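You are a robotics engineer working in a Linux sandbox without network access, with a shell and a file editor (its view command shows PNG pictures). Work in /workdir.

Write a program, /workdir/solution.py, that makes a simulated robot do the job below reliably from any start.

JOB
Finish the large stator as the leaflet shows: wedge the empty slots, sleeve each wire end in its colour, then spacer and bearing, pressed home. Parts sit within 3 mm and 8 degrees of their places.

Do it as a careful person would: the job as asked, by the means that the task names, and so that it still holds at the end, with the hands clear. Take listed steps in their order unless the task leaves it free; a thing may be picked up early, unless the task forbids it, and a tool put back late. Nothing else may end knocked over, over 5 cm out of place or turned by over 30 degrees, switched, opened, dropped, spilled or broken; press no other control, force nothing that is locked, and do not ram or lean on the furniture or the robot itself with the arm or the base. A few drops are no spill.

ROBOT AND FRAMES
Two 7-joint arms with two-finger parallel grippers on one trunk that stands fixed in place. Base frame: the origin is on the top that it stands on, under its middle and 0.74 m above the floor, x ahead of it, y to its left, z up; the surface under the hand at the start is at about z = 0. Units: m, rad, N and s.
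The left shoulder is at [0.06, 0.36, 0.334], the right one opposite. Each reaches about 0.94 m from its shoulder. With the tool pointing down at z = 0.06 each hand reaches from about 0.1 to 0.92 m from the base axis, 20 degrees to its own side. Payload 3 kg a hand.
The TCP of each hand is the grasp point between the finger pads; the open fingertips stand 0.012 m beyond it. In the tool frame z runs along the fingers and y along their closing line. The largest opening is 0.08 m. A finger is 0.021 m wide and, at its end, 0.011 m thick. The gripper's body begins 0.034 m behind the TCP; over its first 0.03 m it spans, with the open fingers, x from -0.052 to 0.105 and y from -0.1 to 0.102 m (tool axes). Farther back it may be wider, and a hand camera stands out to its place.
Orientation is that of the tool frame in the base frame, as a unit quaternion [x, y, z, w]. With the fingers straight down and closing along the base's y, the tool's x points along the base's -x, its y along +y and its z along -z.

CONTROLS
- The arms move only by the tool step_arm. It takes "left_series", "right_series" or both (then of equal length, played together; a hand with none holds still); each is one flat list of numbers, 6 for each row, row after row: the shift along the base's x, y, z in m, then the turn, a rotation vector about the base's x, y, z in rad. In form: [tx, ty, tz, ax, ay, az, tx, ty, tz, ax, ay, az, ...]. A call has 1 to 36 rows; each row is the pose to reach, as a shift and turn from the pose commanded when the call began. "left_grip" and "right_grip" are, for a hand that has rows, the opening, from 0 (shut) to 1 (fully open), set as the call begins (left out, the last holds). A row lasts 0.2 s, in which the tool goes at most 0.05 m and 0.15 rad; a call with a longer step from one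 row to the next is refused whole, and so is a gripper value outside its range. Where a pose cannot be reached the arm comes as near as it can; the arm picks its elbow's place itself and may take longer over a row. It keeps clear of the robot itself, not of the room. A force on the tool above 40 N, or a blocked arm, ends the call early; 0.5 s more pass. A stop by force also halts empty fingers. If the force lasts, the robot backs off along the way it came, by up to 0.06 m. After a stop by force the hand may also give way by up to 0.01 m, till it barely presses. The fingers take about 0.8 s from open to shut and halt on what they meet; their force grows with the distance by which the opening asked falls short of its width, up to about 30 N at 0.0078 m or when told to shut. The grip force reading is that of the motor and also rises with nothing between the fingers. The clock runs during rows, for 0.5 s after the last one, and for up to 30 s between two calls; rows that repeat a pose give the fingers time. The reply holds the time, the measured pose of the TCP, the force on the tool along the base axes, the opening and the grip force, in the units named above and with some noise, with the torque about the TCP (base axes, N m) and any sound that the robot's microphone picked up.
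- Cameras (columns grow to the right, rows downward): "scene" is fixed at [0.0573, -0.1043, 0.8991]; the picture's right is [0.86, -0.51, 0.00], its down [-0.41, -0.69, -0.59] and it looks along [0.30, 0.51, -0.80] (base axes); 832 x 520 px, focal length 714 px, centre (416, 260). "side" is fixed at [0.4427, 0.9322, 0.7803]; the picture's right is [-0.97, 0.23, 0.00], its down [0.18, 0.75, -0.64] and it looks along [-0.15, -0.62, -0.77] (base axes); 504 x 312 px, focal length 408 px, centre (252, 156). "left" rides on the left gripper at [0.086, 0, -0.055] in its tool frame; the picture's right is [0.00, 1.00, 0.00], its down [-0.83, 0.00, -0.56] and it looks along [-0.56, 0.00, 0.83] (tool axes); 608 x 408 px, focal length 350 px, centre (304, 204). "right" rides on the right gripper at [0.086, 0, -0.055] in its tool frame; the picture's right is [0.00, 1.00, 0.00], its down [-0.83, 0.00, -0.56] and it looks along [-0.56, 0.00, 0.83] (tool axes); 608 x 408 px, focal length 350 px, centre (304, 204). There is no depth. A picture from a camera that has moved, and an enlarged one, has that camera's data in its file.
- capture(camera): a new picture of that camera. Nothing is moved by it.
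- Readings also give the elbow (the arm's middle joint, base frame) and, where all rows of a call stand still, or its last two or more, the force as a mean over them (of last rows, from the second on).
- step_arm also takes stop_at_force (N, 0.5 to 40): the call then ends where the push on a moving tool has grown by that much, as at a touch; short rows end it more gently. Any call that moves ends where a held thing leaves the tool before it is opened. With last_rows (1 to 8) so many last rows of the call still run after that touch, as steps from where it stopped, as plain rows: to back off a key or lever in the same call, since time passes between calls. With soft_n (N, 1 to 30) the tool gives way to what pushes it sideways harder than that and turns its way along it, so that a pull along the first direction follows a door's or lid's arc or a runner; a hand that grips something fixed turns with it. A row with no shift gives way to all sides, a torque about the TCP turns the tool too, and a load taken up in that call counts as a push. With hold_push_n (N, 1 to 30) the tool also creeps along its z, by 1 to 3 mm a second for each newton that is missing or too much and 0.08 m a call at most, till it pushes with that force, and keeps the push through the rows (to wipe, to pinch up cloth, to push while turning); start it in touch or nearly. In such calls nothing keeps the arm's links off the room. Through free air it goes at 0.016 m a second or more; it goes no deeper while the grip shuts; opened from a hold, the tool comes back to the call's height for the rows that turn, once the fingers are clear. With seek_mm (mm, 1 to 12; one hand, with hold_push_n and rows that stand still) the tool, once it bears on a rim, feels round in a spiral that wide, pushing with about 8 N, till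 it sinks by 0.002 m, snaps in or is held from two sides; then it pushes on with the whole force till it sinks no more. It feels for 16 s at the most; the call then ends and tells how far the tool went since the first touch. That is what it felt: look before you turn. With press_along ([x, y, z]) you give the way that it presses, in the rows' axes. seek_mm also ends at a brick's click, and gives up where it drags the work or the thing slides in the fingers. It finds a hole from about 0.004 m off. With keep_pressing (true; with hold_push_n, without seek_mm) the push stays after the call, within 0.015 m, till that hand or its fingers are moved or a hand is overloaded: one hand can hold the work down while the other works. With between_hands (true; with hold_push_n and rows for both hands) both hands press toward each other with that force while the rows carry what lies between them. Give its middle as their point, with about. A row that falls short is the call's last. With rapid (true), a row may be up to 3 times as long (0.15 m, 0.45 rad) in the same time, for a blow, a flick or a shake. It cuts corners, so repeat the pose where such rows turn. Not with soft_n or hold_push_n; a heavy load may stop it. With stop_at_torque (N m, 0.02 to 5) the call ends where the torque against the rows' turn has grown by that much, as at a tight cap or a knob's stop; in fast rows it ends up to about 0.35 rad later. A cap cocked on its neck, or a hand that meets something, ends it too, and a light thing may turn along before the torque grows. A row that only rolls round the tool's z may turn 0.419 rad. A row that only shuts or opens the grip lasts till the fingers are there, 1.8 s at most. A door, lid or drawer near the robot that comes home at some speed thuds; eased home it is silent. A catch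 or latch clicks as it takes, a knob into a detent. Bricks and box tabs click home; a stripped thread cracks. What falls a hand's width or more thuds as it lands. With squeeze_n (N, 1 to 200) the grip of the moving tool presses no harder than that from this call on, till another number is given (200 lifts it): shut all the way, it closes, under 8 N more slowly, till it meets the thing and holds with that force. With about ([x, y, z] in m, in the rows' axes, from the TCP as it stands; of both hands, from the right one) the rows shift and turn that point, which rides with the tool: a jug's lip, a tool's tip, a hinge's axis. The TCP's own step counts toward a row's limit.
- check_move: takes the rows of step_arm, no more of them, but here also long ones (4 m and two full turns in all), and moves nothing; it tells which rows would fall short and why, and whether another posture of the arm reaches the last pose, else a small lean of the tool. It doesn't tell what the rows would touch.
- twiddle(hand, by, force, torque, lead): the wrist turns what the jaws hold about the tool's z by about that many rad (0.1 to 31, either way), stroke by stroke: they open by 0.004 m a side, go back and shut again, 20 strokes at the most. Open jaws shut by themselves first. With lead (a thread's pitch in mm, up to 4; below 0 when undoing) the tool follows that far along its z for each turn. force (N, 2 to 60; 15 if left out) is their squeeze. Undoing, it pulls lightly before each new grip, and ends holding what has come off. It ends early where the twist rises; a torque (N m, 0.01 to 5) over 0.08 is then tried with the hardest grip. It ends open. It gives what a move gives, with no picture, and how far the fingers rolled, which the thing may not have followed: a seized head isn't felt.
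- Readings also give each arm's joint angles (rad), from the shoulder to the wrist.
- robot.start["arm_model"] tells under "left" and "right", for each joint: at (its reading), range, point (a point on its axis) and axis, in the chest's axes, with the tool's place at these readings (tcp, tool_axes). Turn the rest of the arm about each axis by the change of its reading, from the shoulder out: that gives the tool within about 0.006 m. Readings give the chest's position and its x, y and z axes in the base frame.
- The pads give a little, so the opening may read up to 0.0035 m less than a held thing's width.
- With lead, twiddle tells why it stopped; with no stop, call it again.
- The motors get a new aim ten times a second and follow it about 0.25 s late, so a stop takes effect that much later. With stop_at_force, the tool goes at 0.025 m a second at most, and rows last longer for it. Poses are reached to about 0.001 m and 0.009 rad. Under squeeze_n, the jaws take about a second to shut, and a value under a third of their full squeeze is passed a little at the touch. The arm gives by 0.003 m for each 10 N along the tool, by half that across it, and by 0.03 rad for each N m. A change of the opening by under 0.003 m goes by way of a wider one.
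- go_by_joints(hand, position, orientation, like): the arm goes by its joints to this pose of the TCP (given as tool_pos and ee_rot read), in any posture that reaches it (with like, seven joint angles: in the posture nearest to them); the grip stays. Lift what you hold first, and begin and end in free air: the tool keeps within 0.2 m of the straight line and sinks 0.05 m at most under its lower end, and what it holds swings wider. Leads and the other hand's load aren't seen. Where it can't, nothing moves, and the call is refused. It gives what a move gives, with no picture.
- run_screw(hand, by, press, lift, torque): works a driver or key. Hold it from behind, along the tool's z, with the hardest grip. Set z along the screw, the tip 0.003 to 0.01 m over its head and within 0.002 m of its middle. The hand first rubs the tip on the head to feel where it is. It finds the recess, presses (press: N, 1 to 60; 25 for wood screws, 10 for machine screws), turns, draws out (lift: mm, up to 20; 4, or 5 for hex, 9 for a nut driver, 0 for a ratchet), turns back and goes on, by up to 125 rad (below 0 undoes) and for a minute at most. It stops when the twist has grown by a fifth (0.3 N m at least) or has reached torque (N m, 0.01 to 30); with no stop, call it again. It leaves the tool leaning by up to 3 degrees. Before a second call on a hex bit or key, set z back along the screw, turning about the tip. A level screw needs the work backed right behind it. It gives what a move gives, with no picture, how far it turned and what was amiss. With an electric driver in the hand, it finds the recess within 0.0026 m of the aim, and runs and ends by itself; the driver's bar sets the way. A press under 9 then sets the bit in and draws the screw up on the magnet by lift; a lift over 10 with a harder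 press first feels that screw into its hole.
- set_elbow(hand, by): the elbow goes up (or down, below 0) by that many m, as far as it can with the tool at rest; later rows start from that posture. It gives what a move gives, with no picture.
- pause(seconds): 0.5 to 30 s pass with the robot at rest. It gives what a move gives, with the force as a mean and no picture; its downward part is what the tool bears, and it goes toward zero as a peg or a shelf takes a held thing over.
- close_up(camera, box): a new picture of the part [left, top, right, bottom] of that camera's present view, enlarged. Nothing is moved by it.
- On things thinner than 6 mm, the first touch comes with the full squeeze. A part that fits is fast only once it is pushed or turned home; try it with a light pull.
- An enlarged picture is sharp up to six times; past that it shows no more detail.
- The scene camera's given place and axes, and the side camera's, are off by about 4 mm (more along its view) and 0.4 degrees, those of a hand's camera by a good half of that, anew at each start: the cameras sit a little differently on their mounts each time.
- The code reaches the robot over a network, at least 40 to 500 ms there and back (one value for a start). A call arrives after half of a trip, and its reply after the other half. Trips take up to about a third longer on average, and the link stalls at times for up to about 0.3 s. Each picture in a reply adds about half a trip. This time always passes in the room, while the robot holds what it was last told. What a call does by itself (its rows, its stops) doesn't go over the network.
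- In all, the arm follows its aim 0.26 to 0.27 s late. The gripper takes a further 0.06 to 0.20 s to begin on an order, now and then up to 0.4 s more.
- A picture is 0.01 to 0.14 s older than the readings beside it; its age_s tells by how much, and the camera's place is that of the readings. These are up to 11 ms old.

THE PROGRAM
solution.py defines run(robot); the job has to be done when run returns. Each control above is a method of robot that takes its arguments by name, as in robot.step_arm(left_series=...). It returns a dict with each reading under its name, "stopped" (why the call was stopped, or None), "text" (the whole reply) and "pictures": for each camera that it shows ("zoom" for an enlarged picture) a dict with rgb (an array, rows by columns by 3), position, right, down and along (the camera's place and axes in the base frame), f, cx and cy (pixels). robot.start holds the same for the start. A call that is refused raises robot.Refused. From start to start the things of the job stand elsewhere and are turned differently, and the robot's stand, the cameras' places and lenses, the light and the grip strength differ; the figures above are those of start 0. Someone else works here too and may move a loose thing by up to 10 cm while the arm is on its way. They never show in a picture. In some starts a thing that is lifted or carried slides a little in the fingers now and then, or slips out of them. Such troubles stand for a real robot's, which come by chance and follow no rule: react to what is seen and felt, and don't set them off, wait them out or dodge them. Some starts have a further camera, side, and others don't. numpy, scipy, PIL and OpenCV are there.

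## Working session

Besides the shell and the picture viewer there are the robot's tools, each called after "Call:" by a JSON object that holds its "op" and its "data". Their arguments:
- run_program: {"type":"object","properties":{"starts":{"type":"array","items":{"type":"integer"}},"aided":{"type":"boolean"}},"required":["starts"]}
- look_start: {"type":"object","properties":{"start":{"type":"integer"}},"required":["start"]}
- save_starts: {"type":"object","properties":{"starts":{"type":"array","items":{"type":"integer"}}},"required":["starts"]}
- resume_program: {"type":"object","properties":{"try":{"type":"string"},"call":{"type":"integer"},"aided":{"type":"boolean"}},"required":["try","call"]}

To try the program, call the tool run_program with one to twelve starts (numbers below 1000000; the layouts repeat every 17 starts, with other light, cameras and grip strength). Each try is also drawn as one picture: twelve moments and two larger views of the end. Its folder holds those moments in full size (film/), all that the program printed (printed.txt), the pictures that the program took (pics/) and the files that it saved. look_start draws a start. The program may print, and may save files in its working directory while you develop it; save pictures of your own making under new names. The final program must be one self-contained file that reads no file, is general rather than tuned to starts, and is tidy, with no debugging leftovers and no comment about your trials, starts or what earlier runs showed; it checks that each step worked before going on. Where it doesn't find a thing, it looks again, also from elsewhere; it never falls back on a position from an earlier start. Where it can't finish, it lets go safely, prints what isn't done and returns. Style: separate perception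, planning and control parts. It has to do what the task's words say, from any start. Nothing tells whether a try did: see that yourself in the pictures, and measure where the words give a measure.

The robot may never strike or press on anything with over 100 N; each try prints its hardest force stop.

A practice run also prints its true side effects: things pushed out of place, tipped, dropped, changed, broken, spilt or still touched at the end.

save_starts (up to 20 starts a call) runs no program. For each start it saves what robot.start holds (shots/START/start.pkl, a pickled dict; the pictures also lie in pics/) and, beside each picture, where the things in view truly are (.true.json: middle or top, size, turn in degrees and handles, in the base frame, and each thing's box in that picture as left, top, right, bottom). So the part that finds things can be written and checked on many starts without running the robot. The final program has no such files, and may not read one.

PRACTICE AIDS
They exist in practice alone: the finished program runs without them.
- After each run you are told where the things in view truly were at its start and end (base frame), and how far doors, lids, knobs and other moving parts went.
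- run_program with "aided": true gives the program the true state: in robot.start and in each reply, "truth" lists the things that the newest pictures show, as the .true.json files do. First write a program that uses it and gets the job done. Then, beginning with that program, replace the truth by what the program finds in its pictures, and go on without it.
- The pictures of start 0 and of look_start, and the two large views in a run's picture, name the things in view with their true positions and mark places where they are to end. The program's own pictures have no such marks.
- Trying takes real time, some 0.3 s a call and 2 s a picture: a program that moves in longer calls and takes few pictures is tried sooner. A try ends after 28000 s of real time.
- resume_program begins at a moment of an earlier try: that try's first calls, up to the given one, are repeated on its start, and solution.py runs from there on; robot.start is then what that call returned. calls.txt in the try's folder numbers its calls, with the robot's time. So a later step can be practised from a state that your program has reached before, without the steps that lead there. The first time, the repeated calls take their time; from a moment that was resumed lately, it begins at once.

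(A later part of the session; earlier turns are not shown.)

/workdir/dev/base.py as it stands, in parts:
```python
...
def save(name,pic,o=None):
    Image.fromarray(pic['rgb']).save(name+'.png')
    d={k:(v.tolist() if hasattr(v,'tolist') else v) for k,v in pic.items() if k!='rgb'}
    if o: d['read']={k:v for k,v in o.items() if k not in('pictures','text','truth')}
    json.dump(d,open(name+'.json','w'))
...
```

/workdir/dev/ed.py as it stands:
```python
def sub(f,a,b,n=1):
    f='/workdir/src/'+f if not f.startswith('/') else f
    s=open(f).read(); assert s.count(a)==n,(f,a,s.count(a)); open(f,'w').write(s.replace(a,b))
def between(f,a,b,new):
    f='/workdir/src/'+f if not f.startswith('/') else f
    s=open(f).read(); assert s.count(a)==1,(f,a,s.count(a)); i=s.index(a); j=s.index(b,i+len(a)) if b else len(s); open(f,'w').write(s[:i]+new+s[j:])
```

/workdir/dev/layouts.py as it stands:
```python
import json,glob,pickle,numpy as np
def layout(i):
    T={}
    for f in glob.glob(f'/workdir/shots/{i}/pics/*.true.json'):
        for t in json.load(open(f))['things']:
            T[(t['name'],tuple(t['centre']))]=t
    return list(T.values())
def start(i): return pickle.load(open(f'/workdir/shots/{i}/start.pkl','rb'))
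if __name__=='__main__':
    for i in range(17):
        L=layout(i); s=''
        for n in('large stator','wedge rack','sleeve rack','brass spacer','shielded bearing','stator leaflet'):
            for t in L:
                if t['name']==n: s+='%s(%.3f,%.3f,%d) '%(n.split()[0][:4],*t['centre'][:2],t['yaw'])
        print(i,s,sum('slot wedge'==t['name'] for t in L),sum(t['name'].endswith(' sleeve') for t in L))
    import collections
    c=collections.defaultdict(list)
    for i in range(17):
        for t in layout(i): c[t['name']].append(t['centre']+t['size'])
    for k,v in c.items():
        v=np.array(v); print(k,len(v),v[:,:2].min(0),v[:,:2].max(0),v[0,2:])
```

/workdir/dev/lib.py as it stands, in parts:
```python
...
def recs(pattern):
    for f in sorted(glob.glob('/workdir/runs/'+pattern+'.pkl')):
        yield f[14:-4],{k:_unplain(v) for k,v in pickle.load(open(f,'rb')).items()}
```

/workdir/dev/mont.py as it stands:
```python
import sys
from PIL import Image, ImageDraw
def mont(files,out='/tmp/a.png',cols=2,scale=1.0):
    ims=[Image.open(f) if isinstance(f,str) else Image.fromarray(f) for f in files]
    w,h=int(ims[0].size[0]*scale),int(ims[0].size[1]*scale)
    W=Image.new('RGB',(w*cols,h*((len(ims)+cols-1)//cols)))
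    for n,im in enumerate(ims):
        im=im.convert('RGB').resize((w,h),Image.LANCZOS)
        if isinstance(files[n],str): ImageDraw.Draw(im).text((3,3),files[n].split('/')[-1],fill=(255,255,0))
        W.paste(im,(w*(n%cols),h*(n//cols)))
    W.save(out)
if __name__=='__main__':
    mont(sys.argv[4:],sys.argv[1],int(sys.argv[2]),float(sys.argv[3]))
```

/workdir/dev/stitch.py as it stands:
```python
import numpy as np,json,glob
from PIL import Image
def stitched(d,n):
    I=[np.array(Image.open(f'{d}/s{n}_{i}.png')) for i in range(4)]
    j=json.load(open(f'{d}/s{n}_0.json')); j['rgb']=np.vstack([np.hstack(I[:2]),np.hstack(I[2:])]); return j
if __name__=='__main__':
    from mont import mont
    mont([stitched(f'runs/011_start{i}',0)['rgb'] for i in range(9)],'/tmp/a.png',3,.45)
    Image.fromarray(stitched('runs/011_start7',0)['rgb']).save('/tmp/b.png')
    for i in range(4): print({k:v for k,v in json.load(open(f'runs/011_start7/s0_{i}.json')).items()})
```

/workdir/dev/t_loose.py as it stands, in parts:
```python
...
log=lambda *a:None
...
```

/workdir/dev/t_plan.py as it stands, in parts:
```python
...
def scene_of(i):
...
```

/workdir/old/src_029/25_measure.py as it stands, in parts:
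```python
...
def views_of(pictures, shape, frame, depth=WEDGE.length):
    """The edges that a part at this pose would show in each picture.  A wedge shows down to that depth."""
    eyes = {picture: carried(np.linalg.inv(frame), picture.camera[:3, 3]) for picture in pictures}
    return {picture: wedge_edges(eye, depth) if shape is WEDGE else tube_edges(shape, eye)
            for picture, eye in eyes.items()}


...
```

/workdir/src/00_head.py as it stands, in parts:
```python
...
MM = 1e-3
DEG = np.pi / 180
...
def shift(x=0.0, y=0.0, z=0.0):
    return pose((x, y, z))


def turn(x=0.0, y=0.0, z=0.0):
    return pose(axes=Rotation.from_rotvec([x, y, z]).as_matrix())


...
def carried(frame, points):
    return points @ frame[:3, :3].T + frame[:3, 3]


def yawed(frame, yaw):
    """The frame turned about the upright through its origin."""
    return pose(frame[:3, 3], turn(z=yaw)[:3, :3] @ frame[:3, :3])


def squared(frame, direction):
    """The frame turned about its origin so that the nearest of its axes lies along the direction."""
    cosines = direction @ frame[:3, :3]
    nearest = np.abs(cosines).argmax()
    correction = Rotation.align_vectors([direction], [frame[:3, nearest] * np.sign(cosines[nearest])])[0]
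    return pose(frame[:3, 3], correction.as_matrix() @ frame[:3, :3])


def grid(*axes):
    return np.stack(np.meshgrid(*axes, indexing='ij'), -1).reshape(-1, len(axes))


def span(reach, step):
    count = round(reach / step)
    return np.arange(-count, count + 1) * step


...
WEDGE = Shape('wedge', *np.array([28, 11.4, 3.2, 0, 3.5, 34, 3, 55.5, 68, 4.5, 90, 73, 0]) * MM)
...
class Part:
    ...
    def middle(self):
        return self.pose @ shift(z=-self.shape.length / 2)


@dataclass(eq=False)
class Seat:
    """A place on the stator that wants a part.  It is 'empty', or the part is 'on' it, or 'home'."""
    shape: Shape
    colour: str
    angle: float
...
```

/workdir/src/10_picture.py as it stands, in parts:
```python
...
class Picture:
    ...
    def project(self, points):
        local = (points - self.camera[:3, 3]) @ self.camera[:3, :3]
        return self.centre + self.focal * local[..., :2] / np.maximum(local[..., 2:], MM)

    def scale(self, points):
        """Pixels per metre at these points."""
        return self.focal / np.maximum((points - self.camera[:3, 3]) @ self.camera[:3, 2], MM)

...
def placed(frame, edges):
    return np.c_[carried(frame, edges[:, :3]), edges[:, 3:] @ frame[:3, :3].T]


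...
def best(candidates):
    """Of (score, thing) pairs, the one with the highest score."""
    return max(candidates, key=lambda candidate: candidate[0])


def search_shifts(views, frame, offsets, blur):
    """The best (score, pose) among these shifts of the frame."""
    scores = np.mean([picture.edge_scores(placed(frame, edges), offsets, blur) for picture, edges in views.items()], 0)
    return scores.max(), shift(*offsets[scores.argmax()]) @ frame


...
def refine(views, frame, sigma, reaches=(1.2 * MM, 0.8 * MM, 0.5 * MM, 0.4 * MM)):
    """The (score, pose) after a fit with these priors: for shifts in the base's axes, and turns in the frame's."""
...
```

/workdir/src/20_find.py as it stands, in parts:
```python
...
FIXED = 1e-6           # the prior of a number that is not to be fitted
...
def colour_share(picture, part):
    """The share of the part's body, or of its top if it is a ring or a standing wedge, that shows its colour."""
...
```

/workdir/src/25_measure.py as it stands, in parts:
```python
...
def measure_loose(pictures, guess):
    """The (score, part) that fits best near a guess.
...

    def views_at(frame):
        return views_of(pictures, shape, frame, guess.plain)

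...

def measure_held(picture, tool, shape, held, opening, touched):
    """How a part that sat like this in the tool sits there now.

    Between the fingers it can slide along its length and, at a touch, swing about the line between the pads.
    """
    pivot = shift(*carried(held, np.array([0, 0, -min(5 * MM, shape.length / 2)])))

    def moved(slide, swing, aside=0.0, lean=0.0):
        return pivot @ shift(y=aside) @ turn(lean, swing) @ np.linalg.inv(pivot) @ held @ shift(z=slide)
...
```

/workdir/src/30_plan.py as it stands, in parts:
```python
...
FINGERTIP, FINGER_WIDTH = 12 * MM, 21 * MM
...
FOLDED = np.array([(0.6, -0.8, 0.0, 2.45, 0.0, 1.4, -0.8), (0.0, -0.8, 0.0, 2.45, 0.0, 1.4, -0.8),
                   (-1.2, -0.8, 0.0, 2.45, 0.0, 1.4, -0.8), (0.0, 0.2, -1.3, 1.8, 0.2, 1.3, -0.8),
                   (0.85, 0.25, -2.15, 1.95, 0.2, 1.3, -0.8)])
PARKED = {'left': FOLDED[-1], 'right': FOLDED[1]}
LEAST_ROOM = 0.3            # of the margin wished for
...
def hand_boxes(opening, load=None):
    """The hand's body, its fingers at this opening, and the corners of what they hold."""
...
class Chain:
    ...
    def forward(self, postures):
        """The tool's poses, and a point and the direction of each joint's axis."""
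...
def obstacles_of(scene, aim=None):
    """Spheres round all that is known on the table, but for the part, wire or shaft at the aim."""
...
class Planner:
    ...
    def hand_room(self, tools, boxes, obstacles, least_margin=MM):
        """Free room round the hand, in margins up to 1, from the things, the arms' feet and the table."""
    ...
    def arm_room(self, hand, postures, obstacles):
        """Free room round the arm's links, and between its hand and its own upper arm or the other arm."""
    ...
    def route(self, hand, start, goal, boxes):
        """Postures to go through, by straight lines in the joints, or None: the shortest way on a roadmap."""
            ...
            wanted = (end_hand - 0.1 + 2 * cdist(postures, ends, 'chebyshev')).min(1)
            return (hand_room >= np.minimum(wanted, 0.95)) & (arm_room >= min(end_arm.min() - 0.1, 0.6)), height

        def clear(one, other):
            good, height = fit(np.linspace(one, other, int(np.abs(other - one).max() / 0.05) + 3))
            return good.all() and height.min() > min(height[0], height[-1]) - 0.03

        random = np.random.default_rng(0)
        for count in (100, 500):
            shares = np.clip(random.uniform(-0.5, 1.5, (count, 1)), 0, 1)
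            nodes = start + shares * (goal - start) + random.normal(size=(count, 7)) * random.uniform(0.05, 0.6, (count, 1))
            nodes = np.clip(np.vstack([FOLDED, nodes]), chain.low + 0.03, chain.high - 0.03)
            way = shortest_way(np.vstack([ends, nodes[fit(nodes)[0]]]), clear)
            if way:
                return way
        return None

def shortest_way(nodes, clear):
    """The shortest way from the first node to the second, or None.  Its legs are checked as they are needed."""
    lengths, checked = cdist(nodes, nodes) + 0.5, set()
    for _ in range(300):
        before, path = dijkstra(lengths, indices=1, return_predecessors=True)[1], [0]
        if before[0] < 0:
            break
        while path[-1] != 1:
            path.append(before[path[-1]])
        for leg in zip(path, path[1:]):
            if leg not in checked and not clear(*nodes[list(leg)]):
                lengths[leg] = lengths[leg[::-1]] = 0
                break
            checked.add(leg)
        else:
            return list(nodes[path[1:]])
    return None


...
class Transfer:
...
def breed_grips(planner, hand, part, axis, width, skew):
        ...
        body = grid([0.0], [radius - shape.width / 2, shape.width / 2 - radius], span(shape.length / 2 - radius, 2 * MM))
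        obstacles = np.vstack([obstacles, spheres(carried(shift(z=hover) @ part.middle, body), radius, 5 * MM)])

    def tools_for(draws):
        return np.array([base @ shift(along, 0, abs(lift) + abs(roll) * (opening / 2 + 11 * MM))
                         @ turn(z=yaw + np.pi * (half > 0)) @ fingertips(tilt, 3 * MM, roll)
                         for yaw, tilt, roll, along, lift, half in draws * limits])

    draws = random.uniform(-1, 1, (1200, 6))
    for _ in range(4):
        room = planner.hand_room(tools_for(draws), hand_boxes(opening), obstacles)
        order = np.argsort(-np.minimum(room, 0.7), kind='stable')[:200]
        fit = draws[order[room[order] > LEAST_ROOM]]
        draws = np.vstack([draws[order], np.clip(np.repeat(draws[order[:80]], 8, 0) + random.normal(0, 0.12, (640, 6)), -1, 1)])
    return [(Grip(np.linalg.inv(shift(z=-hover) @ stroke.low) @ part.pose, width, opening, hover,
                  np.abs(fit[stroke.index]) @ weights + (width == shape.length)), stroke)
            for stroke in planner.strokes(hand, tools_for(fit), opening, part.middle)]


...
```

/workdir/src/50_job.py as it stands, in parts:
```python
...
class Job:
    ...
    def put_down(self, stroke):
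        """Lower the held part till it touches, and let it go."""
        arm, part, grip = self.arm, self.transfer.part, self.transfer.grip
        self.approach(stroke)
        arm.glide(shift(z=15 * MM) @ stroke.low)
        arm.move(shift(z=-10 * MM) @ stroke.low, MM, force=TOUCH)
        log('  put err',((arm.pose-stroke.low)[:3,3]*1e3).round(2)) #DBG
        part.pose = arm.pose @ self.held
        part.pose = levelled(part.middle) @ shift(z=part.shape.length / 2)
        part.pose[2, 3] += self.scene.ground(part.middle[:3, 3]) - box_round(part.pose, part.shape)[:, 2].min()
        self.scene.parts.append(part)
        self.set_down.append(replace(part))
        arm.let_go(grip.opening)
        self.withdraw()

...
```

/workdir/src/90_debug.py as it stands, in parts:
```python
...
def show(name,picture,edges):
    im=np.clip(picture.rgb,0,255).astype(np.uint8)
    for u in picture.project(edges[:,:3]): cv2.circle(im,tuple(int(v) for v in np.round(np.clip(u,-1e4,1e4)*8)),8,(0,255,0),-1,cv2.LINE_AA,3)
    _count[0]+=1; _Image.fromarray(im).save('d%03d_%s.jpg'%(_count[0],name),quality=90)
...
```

```bash
cd /workdir; cat dev/lib.py; cat dev/t_plan.py; cat dev/t_loose.py; ls runs | tr '\n' ' '; du -sh runs; df -h /workdir | tail -1
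```

```text
import sys,glob,json,time,pickle; sys.path.insert(0,'/workdir/dev')
for _f in sorted(glob.glob('/workdir/src/[0-8]*.py')): exec(compile(open(_f).read(),_f,'exec'))
from PIL import Image
from layouts import layout,start
from stitch import stitched
from mont import mont
np.set_printoptions(suppress=True,precision=3,linewidth=200,legacy='1.25')
def raw(f):
    d=json.load(open(f+'.json')); d['rgb']=np.array(Image.open(f+'.png').convert('RGB')); return d
def draw(pic,X,im=None,col=(0,255,0),r=1):
    if im is None: im=np.clip(pic.rgb,0,255).astype(np.uint8)
    for u in pic.project(X[:,:3]): cv2.circle(im,tuple(int(v) for v in np.round(np.clip(u,-1e4,1e4)*8)),int(8*r),col,-1,cv2.LINE_AA,3)
    return im
def zooms(run): return sorted(f[:-4] for f in glob.glob(f'/workdir/runs/{run}/pics/*_zoom.png'))
def over(run,k=0):
    Z=[raw(f) for f in zooms(run)[k:k+4]]; p=Picture(dict(Z[0],rgb=np.vstack([np.hstack([z['rgb'] for z in Z[:2]]),np.hstack([z['rgb'] for z in Z[2:]])]))); p.balance(); return p

log=print
def show(*a): pass
def record(*a,**k): pass
def _unplain(o):
    if isinstance(o,list): return [_unplain(v) for v in o]
    if isinstance(o,dict) and '_kind' in o:
        k=o['_kind']
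        if k=='Shape': return globals()[o['name'].upper()]
        r=object.__new__(globals()[k]); r.__dict__.update({a:_unplain(b) for a,b in o.items() if a!='_kind'})
        if k=='Picture': r.rgb=r.rgb.astype(np.float32)
        return r
    return o
def recs(pattern):
    for f in sorted(glob.glob('/workdir/runs/'+pattern+'.pkl')):
        yield f[14:-4],{k:_unplain(v) for k,v in pickle.load(open(f,'rb')).items()}
exec(open('/workdir/dev/lib.py').read())
EXTRA={1:dict(st=(.36,.47),lf=(.598,.408,-88)),12:dict(st=(.36,.47),lf=(.5975,.49,-90))}
def scene_of(i):
    T=layout(i); sc=Scene()
    for t in T:
        c=t['centre']; n=t['name']; f=shift(c[0],c[1])
        if n=='large stator': sc.stator=f
        if n=='stator leaflet': sc.leaflet=f@turn(z=(t['yaw']+90)*DEG)@shift(-.0965)
        if n=='slot wedge': sc.parts.append(Part(WEDGE,'white',f@turn(z=t['yaw']*DEG)@shift(z=.034)))
        if n.endswith(' sleeve'): sc.parts.append(Part(SLEEVE,n.split()[0],f@turn(z=t['yaw']*DEG)@shift(z=.046)))
        if n=='brass spacer': sc.parts.append(Part(SPACER,'brass',f@shift(z=.012)))
        if n=='shielded bearing': sc.parts.append(Part(BEARING,'steel',f@shift(z=.010)))
    for sh in(WEDGE,SLEEVE):
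        P=[p for p in sc.parts if p.shape is sh]; m=np.mean([p.pose[:3,3] for p in P],0); sc.racks.append(pose([m[0],m[1],0],P[0].pose[:3,:3]))
    if i in EXTRA:
        sc.stator=shift(*EXTRA[i]['st']); l=EXTRA[i]['lf']; sc.leaflet=shift(*l[:2])@turn(z=(l[2]+90)*DEG)@shift(-.0965)
    sc.seats=[Seat(WEDGE,'white',a*DEG) for a in(180,0,90,270)]+[Seat(SLEEVE,c,a) for c,a in zip(SLEEVE_COLOURS,WIRE_ANGLES)]+[Seat(SPACER,'brass',0),Seat(BEARING,'steel',0)]
    P=grid(span(.25,.05),span(.25,.05),[0.])+sc.stator[:3,3]; ob=obstacles_of(sc)
    sc.spots=[pose(p) for p in P[(cdist(P[:,:2],ob[:,:2])-ob[:,3]).min(1)>.05] if p[0]>.18 and p[0]<.52]
    return sc
def desc(s):
    R=s.low[:3,:3]; return '%4.0f/%3.0f'%(np.arctan2(-R[0,1],R[1,1])/DEG,np.arcsin(R[2,0])/DEG)
if __name__=='__main__':
  for i in map(int,sys.argv[1:]):
    sc=scene_of(i); st=start(i); pl=Planner(st,sc); t=time.time()
    q=pl.postures; q.update(left=np.array([0,-.7,0,2.5,0,1.2,0]),right=PARKED['right']); act='left'; sc.seats.insert(2,sc.seats.pop(0)); sc.seats=order_seats(pl,sc.seats); s=str([round(x.angle/DEG) for x in sc.seats[:4]])
    class R: start=st
    cam=Arm(R,'left',pl).camera; s+=' S'+''.join(str(len(pl.strokes('left',[pose(p,[[0,1,0],[1,0,0],[0,0,-1]])@np.linalg.inv(cam)],.08,shortest=0))) for p in SURVEY_PLACES)
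    for seat in sc.seats:
      for again in range(2):
        P=[p for p in sc.parts if p.colour==seat.colour]
        if not P: break
        b=plan_transfer(pl,P,seat,act); rel=b is None
        if rel: b=plan_relocation(pl,P[0],seat,act)
        if not b: s+=' %s:NONE'%seat.colour; sc.parts.remove(P[0]); break
        if b.pick.hand!=act: s+=' park%d'%len(pl.route(act,q[act],PARKED[act],hand_boxes(.02)) or []); q[act]=PARKED[act]
        act=b.pick.hand; w=b.grip.width; r1=pl.route(act,q[act],b.pick.posture,hand_boxes(w+.01)); sc.parts.remove(b.part); r2=pl.route(act,b.pick.posture,b.place.posture,hand_boxes(w,box_round(b.grip.held,seat.shape,.004))); q[act]=b.place.posture
        s+=' %s%s:%s%s%s %.1f %s%s%s'%('REL'*rel,seat.colour[:3],act[0].upper(),desc(b.pick).split('/')[1].strip(),'t' if w<.004 else '',b.cost,len(r1 or []),len(r2 or []),'s'*int(b.pick.high[2,3]<.17)+'S'*int(b.place.high[2,3]<.17))
        if not rel: break
        sc.parts.append(Part(seat.shape,seat.colour,shift(z=-HOVER)@b.place.low@b.grip.held))
      seat.state='home'
      if seat.shape in RINGS:
        p=plan_press(pl,seat,act); s+=' p%s'%('NONE' if p is None else p.hand[0]+desc(p).split('/')[1].strip()+' %.1f'%p.cost)
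    print(i,s,'%.0fs'%(time.time()-t),flush=True)
exec(open('/workdir/dev/lib.py').read())
log=lambda *a:None
import itertools
for name,r in itertools.islice(recs(sys.argv[1]),int(sys.argv[2]),None,int(sys.argv[3])):
    g,scene=r['guess'],r['scene']; t0=time.time()
    s,p=measure_loose(r['pictures'],g)
    T=[t for t in r['truth'] if g.shape.name in t['name'] and 'rack' not in t['name'] and np.linalg.norm(p.middle[:2,3]-t['centre'][:2])<.012]
    print(name,g.colour,'%.2f'%s,(p.middle[:3,3]*1e3).round(1),'ground %.0f'%(1e3*scene.ground(p.middle[:3,3])),'up %.2f'%p.pose[2,2],[(t['centre'],t['tilt']) for t in T],'%.1fs'%(time.time()-t0),flush=True)
002_start0 003_start5 004_start4 005_start5 006_start5 007_start5 008_start5 009_start5 010_start4 011_start0 011_start1 011_start2 011_start3 011_start4 011_start5 011_start6 011_start7 011_start8 012_start8 013_start12 013_start15 013_start16 014_start5 015_start5 016_start0 016_start3 016_start5 017_start5 018_start0 018_start3 018_start5 019_start0 019_start3 019_start5 020_start0 020_start3 020_start5 021_start3 022_start0 022_start3 022_start5 023_start7 024_start19 024_start21 024_start23 024_start25 024_start26 024_start5 025_start5 026_start19 026_start21 026_start22 026_start23 026_start25 026_start26 026_start27 027_start23 028_start3 029_start17 029_start24 030_start17 031_start17 032_start17 033_start0 033_start1 033_start2 033_start3 033_start4 033_start6 033_start7 033_start8 2.2G	runs
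/dev/vda        252G  3.6G   78G   5% /
```

```bash
cd /workdir
cat > dev/t_route.py <<'E'
exec(open('/workdir/dev/t_plan.py').read().split("if __name__")[0])
for i,q in ((3,[0.846,-0.209,0.049,2.695,-0.319,0.916,-0.621]),(6,[0.988,-0.271,-0.084,2.768,-0.473,0.836,-0.833]),(6,[0.874, -0.012, 0.145, 2.482, -0.25, 1.002, -3.456])):
    sc=scene_of(i); pl=Planner(start(i),sc); q=np.array(q); ch=pl.chains['left']; ob=obstacles_of(sc); boxes=hand_boxes(.03)
    Q=np.vstack([q,FOLDED]); T=ch.forward(Q)[0]
    print(i,T[:,:3,3].round(2).tolist(),pl.hand_room(T,boxes,ob,.02),pl.arm_room('left',Q,ob))
    for a,b in ((0,1),(0,2),(1,2),(2,3),(2,4),(4,5),(3,4),(3,5),(2,5)):
        L=np.linspace(Q[a],Q[b],30); T=ch.forward(L)[0]; print('  ',a,b,pl.hand_room(T,boxes,ob,.02).min().round(2),pl.arm_room('left',L,ob).min().round(2),T[:,2,3].min().round(3))
    t=time.time(); r=pl.route('left',q,PARKED['left'],boxes); print(r and len(r),time.time()-t)
E
python3 dev/t_route.py; grep -h "no route" runs/033*/log.txt; for s in 3 6; do grep -h "^survey" runs/033_start$s/log.txt | head -1 | cut -c1-300; done
```

```text
3 [[0.31, 0.11, 0.19], [0.33, 0.18, 0.47], [0.39, 0.36, 0.47], [0.18, 0.66, 0.47], [0.26, 0.9, 0.4], [0.25, 0.85, 0.44]] [1. 1. 1. 1. 1. 1.] [1. 1. 1. 1. 1. 1.]
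   0 1 1.0 1.0 0.187
   0 2 1.0 1.0 0.187
   1 2 1.0 1.0 0.467
   2 3 1.0 1.0 0.467
   2 4 1.0 1.0 0.379
   4 5 1.0 1.0 0.404
   3 4 1.0 1.0 0.379
   3 5 0.33 1.0 0.308
   2 5 0.33 1.0 0.308
3 6.332168340682983
6 [[0.31, 0.11, 0.19], [0.33, 0.18, 0.47], [0.39, 0.36, 0.47], [0.18, 0.66, 0.47], [0.27, 0.9, 0.4], [0.25, 0.85, 0.44]] [1. 1. 1. 1. 1. 1.] [1. 1. 1. 1. 1. 1.]
   0 1 1.0 1.0 0.188
   0 2 1.0 1.0 0.188
   1 2 1.0 1.0 0.467
   2 3 1.0 1.0 0.467
   2 4 1.0 1.0 0.379
   4 5 1.0 1.0 0.404
   3 4 1.0 1.0 0.379
   3 5 0.33 1.0 0.308
   2 5 0.33 1.0 0.308
None 20.862693309783936
6 [[0.3, 0.03, 0.18], [0.33, 0.18, 0.47], [0.39, 0.36, 0.47], [0.18, 0.66, 0.47], [0.27, 0.9, 0.4], [0.25, 0.85, 0.44]] [1. 1. 1. 1. 1. 1.] [1. 1. 1. 1. 1. 1.]
   0 1 1.0 1.0 0.18
   0 2 1.0 1.0 0.18
   1 2 1.0 1.0 0.467
   2 3 1.0 1.0 0.467
   2 4 1.0 1.0 0.379
   4 5 1.0 1.0 0.404
   3 4 1.0 1.0 0.379
   3 5 0.33 1.0 0.308
   2 5 0.33 1.0 0.308
None 26.992459535598755
  no route left [0.846, -0.209, 0.049, 2.695, -0.319, 0.916, -0.621] [0.85, 0.25, -2.15, 1.95, 0.2, 1.3, -0.8]
  no route left [0.848, -0.213, 0.044, 2.697, -0.319, 0.915, -0.627] [0.85, 0.25, -2.15, 1.95, 0.2, 1.3, -0.8]
  no route left [0.988, -0.271, -0.084, 2.768, -0.473, 0.836, -0.833] [0.85, 0.25, -2.15, 1.95, 0.2, 1.3, -0.8]
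  no route left [0.874, -0.012, 0.145, 2.482, -0.25, 1.002, -3.456] [0.85, 0.25, -2.15, 1.95, 0.2, 1.3, -0.8]
survey [('white', array([0.195, 0.163])), ('white', array([0.192, 0.203])), ('white', array([0.19 , 0.243])), ('white', array([0.187, 0.283])), ('yellow', array([ 0.201, -0.056])), ('black', array([ 0.178, -0.023])), ('red', array([0.156, 0.01 ])), ('blue', array([0.133, 0.043])), ('brass', array([0
survey [('white', array([0.305, 0.271])), ('white', array([0.318, 0.309])), ('white', array([0.332, 0.346])), ('white', array([0.346, 0.384])), ('yellow', array([ 0.264, -0.139])), ('black', array([ 0.271, -0.1  ])), ('red', array([ 0.278, -0.06 ])), ('blue', array([ 0.285, -0.021])), ('brass', arra
```

```bash
cd /workdir; cp -r src old/src_033; cat > /tmp/e1.py <<'E'
exec(open('/workdir/dev/ed.py').read())
sub('30_plan.py',"for count in (100, 500):","for count in (100, 0, 500):")
sub('30_plan.py',"for _ in range(300):\n        before, path","for _ in range(40 + len(nodes) // 2):\n        before, path")
sub('00_head.py',"""        return self.pose @ shift(z=-self.shape.length / 2)

""","""        return self.pose @ shift(z=-self.shape.length / 2)

    @property
    def levelled(self):
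        \"\"\"Its pose once it has settled on the nearest of its sides.\"\"\"
        return squared(self.middle, np.array([0, 0, 1])) @ shift(z=self.shape.length / 2)

""")
between('25_measure.py',"    def views_at(frame):","def measure_held(","""    def refined(frame, lean):
        turns = np.where(np.abs(frame[2, :3]) > 0.7, 4 * DEG, 6 * DEG * lean) * [1, 1, 1 if shape is WEDGE else FIXED]
        return refine(views_of(pictures, shape, frame, guess.plain), frame, [2 * MM, 2 * MM, 2 * MM * give, *turns],
                      np.array([1.5, 1.2, 0.8, 0.6, 0.4]) * MM)

    fits = []
    for flip in (0, np.pi)[:1 + (shape is WEDGE and not guess.upright)]:
        trials = [yawed(middle, yaw) @ turn(y=lean + flip) @ shift(z=shape.length / 2) for yaw in yaws for lean in leans]
        _, frame = best(search_shifts(views_of(pictures, shape, trial, guess.plain), trial, offsets, 0.4 * MM)
                        for trial in trials)
        score, frame = refined(frame, give)
        fits += [(0.9 * score, frame), refined(Part(shape, guess.colour, frame).levelled, FIXED)]
    score, frame = best(fits)
    part = Part(shape, guess.colour, frame)
    share = np.mean([colour_share(picture, part) for picture in pictures])
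    if give==1: log('  loose',len(pictures),guess.colour,[round(s,2) for s,_ in fits],round(share,2),part.middle[:3,3].round(4),'axis',frame[:3,2].round(2),'y',frame[:3,1].round(2)) #DBG
    if give==1: [show('loose',p,placed(frame,e)) for p,e in list(views_of(pictures,shape,frame).items())[1:]] #DBG
    return score * share, part


""")
sub('50_job.py',"        part.pose = levelled(part.middle) @ shift(z=part.shape.length / 2)\n","        part.pose = part.levelled\n")
sub('30_plan.py',"""    draws = random.uniform(-1, 1, (1200, 6))
    for _ in range(4):
        room = planner.hand_room(tools_for(draws), hand_boxes(opening), obstacles)
""","""    def fitness(tools):
        \"\"\"The free room, or less than the least where the pads don't reach well over the part's axis.\"\"\"
        spine = carried(shift(z=hover) @ part.middle, grid([0.0], [0.0], span(shape.length / 2 - MM, MM)))
        x, _, z = np.moveaxis((spine - tools[:, None, :3, 3]) @ tools[:, :3, :3], -1, 0)
        bite = np.minimum(FINGER_WIDTH / 2 - np.abs(x), FINGERTIP - z).max(1) / min(0.3 * shape.thickness, 3.5 * MM)
        return np.minimum(planner.hand_room(tools, hand_boxes(opening), obstacles), np.where(bite > 1, 1, bite * LEAST_ROOM))

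    draws = random.uniform(-1, 1, (1200, 6))
    for _ in range(4):
        room = fitness(tools_for(draws))
""")
E
cat dev/ed.py; python3 /tmp/e1.py; grep -n "def measure_held" -B6 src/25_measure.py; sed -i 's/^log=lambda \*a:None/log=(lambda *a:None) if len(sys.argv)<5 else print/' dev/t_loose.py; (python3 dev/t_loose.py '033*/r*_loose' 0 2 v > /tmp/l0.txt 2>&1 &  python3 dev/t_loose.py '033*/r*_loose' 1 2 v > /tmp/l1.txt 2>&1; wait); cat /tmp/l0.txt /tmp/l1.txt | sed 's/  */ /g; s/\[ /[/g; s/ \]/]/g' | paste - - | awk -F'\t' '{print $2" |"$1}' | sort | sed 's/loose 3 [a-z]*//; s/ y \[.*//; s/033_start//' | cut -c1-200
```

```text
def sub(f,a,b,n=1):
    f='/workdir/src/'+f if not f.startswith('/') else f
    s=open(f).read(); assert s.count(a)==n,(f,a,s.count(a)); open(f,'w').write(s.replace(a,b))
def between(f,a,b,new):
    f='/workdir/src/'+f if not f.startswith('/') else f
    s=open(f).read(); assert s.count(a)==1,(f,a,s.count(a)); i=s.index(a); j=s.index(b,i+len(a)) if b else len(s); open(f,'w').write(s[:i]+new+s[j:])
99-    share = np.mean([colour_share(picture, part) for picture in pictures])
100-    if give==1: log('  loose',len(pictures),guess.colour,[round(s,2) for s,_ in fits],round(share,2),part.middle[:3,3].round(4),'axis',frame[:3,2].round(2),'y',frame[:3,1].round(2)) #DBG
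101-    if give==1: [show('loose',p,placed(frame,e)) for p,e in list(views_of(pictures,shape,frame).items())[1:]] #DBG
102-    return score * share, part
103-
104-
105:def measure_held(picture, tool, shape, held, opening, touched):
  [0.23, 0.26] 0.33 [0.379 0.317 0.033] axis [-0. -0. 1.]
  [0.48, 0.45] 1.0 [0.384 0.291 0.009] axis [0.13 0.93 0.34]
  [0.51, 0.48] 1.0 [0.381 0.29 0.008] axis [0.18 0.94 0.3]
  [0.63, 0.69] 1.0 [0.173 0.082 0.003] axis [-0.73 0.68 -0.]
  [0.69, 0.77] 0.98 [0.396 0.285 0.016] axis [0. 0. 1.]
  [0.2, 0.22] 0.28 [0.378 0.107 0.028] axis [0. 0. 1.]
  [0.25, 0.28] 1.0 [0.356 0.184 0.005] axis [-0. 0. 1.]
  [0.26, 0.25] 1.0 [0.407 0.234 -0.001] axis [-0.08 -0.04 1.]
  [0.74, 0.83] 1.0 [0.376 0.244 0.005] axis [-0. -0. 1.]
  [0.18, 0.09] 0.33 [0.305 0.398 0.006] axis [-0.2 0.18 0.96]
  [0.23, 0.18, 0.21, 0.17] 0.33 [0.344 0.449 -0.001] axis [-0.86 -0.1 -0.5]
  [0.7, 0.54] 1.0 [0.255 0.595 0.014] axis [-0.04 -0.08 1.]
  [0.82, 0.84, 0.68, 0.75] 1.0 [0.342 0.482 0.004] axis [-0.13 0.99 -0.]
  [0.83, 0.82, 0.75, 0.76] 1.0 [0.361 0.284 0.003] axis [-0.5 -0.87 0.]
  [0.84, 0.93, 0.74, 0.82] 1.0 [0.295 0.257 0.004] axis [0.97 -0.26 0.]
  [0.27, 0.04] 0.56 [0.299 0.031 0.015] axis [-0.02 0.6 0.8]
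  [0.53, 0.5] 1.0 [0.3 0.035 0.007] axis [0.05 0.96 0.29]
  [0.63, 0.69] 1.0 [0.408 -0.019 0.004] axis [-0.17 0.99 -0.]
  [0.66, 0.74] 1.0 [0.406 0.245 0.029] axis [-0. 0. 1.]
0/r015_loose white 0.09 [295.4 393.9 7.6] ground 0 up 0.40 [] 4.2s |  [0.29, 0.24, 0.28, 0.2] 0.32 [0.295 0.394 0.008] axis [-0.1 -0.91 0.4]
0/r020_loose white 0.77 [372.5 504.8 20.] ground 16 up 1.00 [([0.372, 0.505, 0.02], 0)] 2.1s |  [0.66, 0.77] 1.0 [0.372 0.505 0.02] axis [0. -0. 1.]
0/r047_loose blue 0.50 [384.2 290.5 8.2] ground 0 up 0.33 [([0.384, 0.291, 0.008], 109)] 4.0s |  [0.5, 0.41] 1.0 [0.384 0.29 0.008] axis [0.14 0.93 0.33]
0/r069_loose blue 0.48 [380.1 289.4 8.9] ground 0 up -0.00 [([0.381, 0.29, 0.008], 107)] 3.6s |  [0.47, 0.48] 1.0 [0.38 0.289 0.009] axis [0.18 0.98 -0.]
0/r090_loose blue 0.09 [377.2 364.5 60.3] ground 74 up -0.19 [] 3.5s |  [0.27, 0.26] 0.33 [0.377 0.364 0.06] axis [-0.06 0.98 -0.19]
1/r032_loose yellow 0.77 [406.1 245.2 29.1] ground 16 up 1.00 [([0.406, 0.245, 0.03], 0)] 4.9s |  [0.7, 0.78] 0.98 [0.406 0.245 0.029] axis [-0. 0. 1.]
2/r015_loose white 0.66 [349. 500.3 13.5] ground 0 up 1.00 [([0.348, 0.499, 0.014], 0)] 1.7s |  [0.66, 0.59] 1.0 [0.349 0.5 0.013] axis [-0.06 -0.07 1.]
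3/r036_loose red 0.75 [436. 274.2 2.5] ground 0 up -0.00 [([0.436, 0.274, 0.003], 90)] 3.6s |  [0.68, 0.75] 1.0 [0.436 0.274 0.003] axis [0.61 0.79 -0.]
3/r064_loose brass 0.21 [263.6 184. 1.3] ground 7 up 1.00 [] 3.9s |  [0.18, 0.24] 0.89 [0.264 0.184 0.001] axis [0. -0. 1.]
4/r015_loose white 0.87 [342.5 481.9 1.9] ground 0 up 0.00 [([0.342, 0.482, 0.002], 90)] 5.5s |  [0.83, 0.87, 0.71, 0.8] 1.0 [0.343 0.482 0.002] axis [-0.13 0.99 0.]
4/r033_loose white 0.81 [342. 482.1 2.9] ground 0 up -0.00 [([0.342, 0.482, 0.002], 90)] 4.6s |  [0.81, 0.81, 0.67, 0.74] 1.0 [0.342 0.482 0.003] axis [-0.14 0.99 -0.]
6/r015_loose white 0.82 [360.7 284.6 2.6] ground 0 up 0.00 [([0.361, 0.284, 0.002], 90)] 5.3s |  [0.82, 0.81, 0.75, 0.76] 1.0 [0.361 0.285 0.003] axis [-0.5 -0.87 0.]
6/r033_loose white 0.92 [360.6 284.5 1.2] ground 0 up 0.00 [([0.361, 0.284, 0.002], 90)] 5.1s |  [0.83, 0.92, 0.74, 0.82] 1.0 [0.361 0.284 0.001] axis [-0.5 -0.87 0.]
6/r054_loose yellow 0.52 [301.4 33.6 8.2] ground 0 up -0.06 [([0.301, 0.035, 0.007], 76)] 3.9s |  [0.52, 0.5] 1.0 [0.301 0.034 0.008] axis [0.17 0.98 -0.06]
7/r019_loose white 0.94 [327.4 312.2 1.4] ground 0 up 0.00 [([0.327, 0.313, 0.002], 90)] 5.4s |  [0.85, 0.94, 0.72, 0.81] 1.0 [0.327 0.312 0.001] axis [-0.98 -0.18 0.]
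7/r075_loose brass 0.91 [122.8 273.6 6.] ground 0 up 1.00 [([0.122, 0.273, 0.006], 0)] 0.1s |033_start7/r043_loose blue 0.69 [172.6 82.1 2.8] ground 0 up -0.00 [([0.172, 0.082, 0.003], 90)] 3.5s
8/r024_loose white 0.93 [295.6 257.3 2.2] ground 0 up -0.00 [([0.296, 0.257, 0.002], 90)] 5.2s |  [0.84, 0.93, 0.72, 0.8] 1.0 [0.296 0.257 0.002] axis [0.96 -0.27 -0.]
8/r099_loose brass 0.22 [408.9 104.7 -2.1] ground 7 up -0.36 [] 2.7s |  [0.26, 0.13] 0.86 [0.409 0.105 -0.002] axis [0.93 0.01 -0.36]
8/r104_loose brass 0.27 [315.3 467.5 11.9] ground 16 up 1.00 [] 3.0s |  [0.24, 0.27] 1.0 [0.315 0.468 0.012] axis [-0. 0. 1.]
8/r110_loose brass 0.21 [314.4 233.6 5.1] ground 7 up 0.94 [] 3.6s |  [0.23, 0.2] 0.88 [0.314 0.234 0.005] axis [-0.34 0.07 0.94]
```

```bash
cd /workdir; cat > /tmp/v1.py <<'E'
exec(open('/workdir/dev/lib.py').read())
ims=[]
for pat in ['033_start6/r054_loose','033_start0/r069_loose','033_start6/r065_loose','033_start6/r06[0-4]_loose','033_start6/r07*_loose']:
  for name,r in recs(pat):
    g=r['guess']; s,p=measure_loose(r['pictures'],g)
    row=[]
    for pic,e in views_of(r['pictures'],g.shape,p.pose).items():
        c=pic.project(p.middle[:3,3]); k=pic.scale(p.middle[:3,3])*.03
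        M=np.array([[200/k,0,200-c[0]*200/k],[0,200/k,200-c[1]*200/k]])
        im=cv2.warpAffine(np.clip(pic.rgb,0,255).astype(np.uint8),M,(400,400),flags=cv2.INTER_CUBIC)
        for u in pic.project(placed(p.pose,e)[:,:3]): cv2.circle(im,tuple(int(v) for v in M@[*u,1]),1,(255,0,255),-1)
        row.append(im); print(name,(pic.camera[:3,3]-p.middle[:3,3]).round(2))
    ims.append(np.hstack(row))
Image.fromarray(np.vstack(ims[:3])).save('/tmp/v1.png')
E
python3 /tmp/v1.py
```

```text
  loose 3 yellow [0.52, 0.5] 1.0 [0.301 0.034 0.008] axis [ 0.17  0.98 -0.06] y [-0.99  0.17  0.  ]
033_start6/r054_loose [0.08 0.01 0.44]
033_start6/r054_loose [-0.06 -0.    0.25]
033_start6/r054_loose [0.03 0.05 0.25]
  loose 3 blue [0.47, 0.48] 1.0 [0.38  0.289 0.009] axis [ 0.18  0.98 -0.  ] y [-0.98  0.18  0.  ]
033_start0/r069_loose [ 0.01 -0.04  0.54]
033_start0/r069_loose [-0.05  0.    0.25]
033_start0/r069_loose [ 0.13 -0.    0.22]
```

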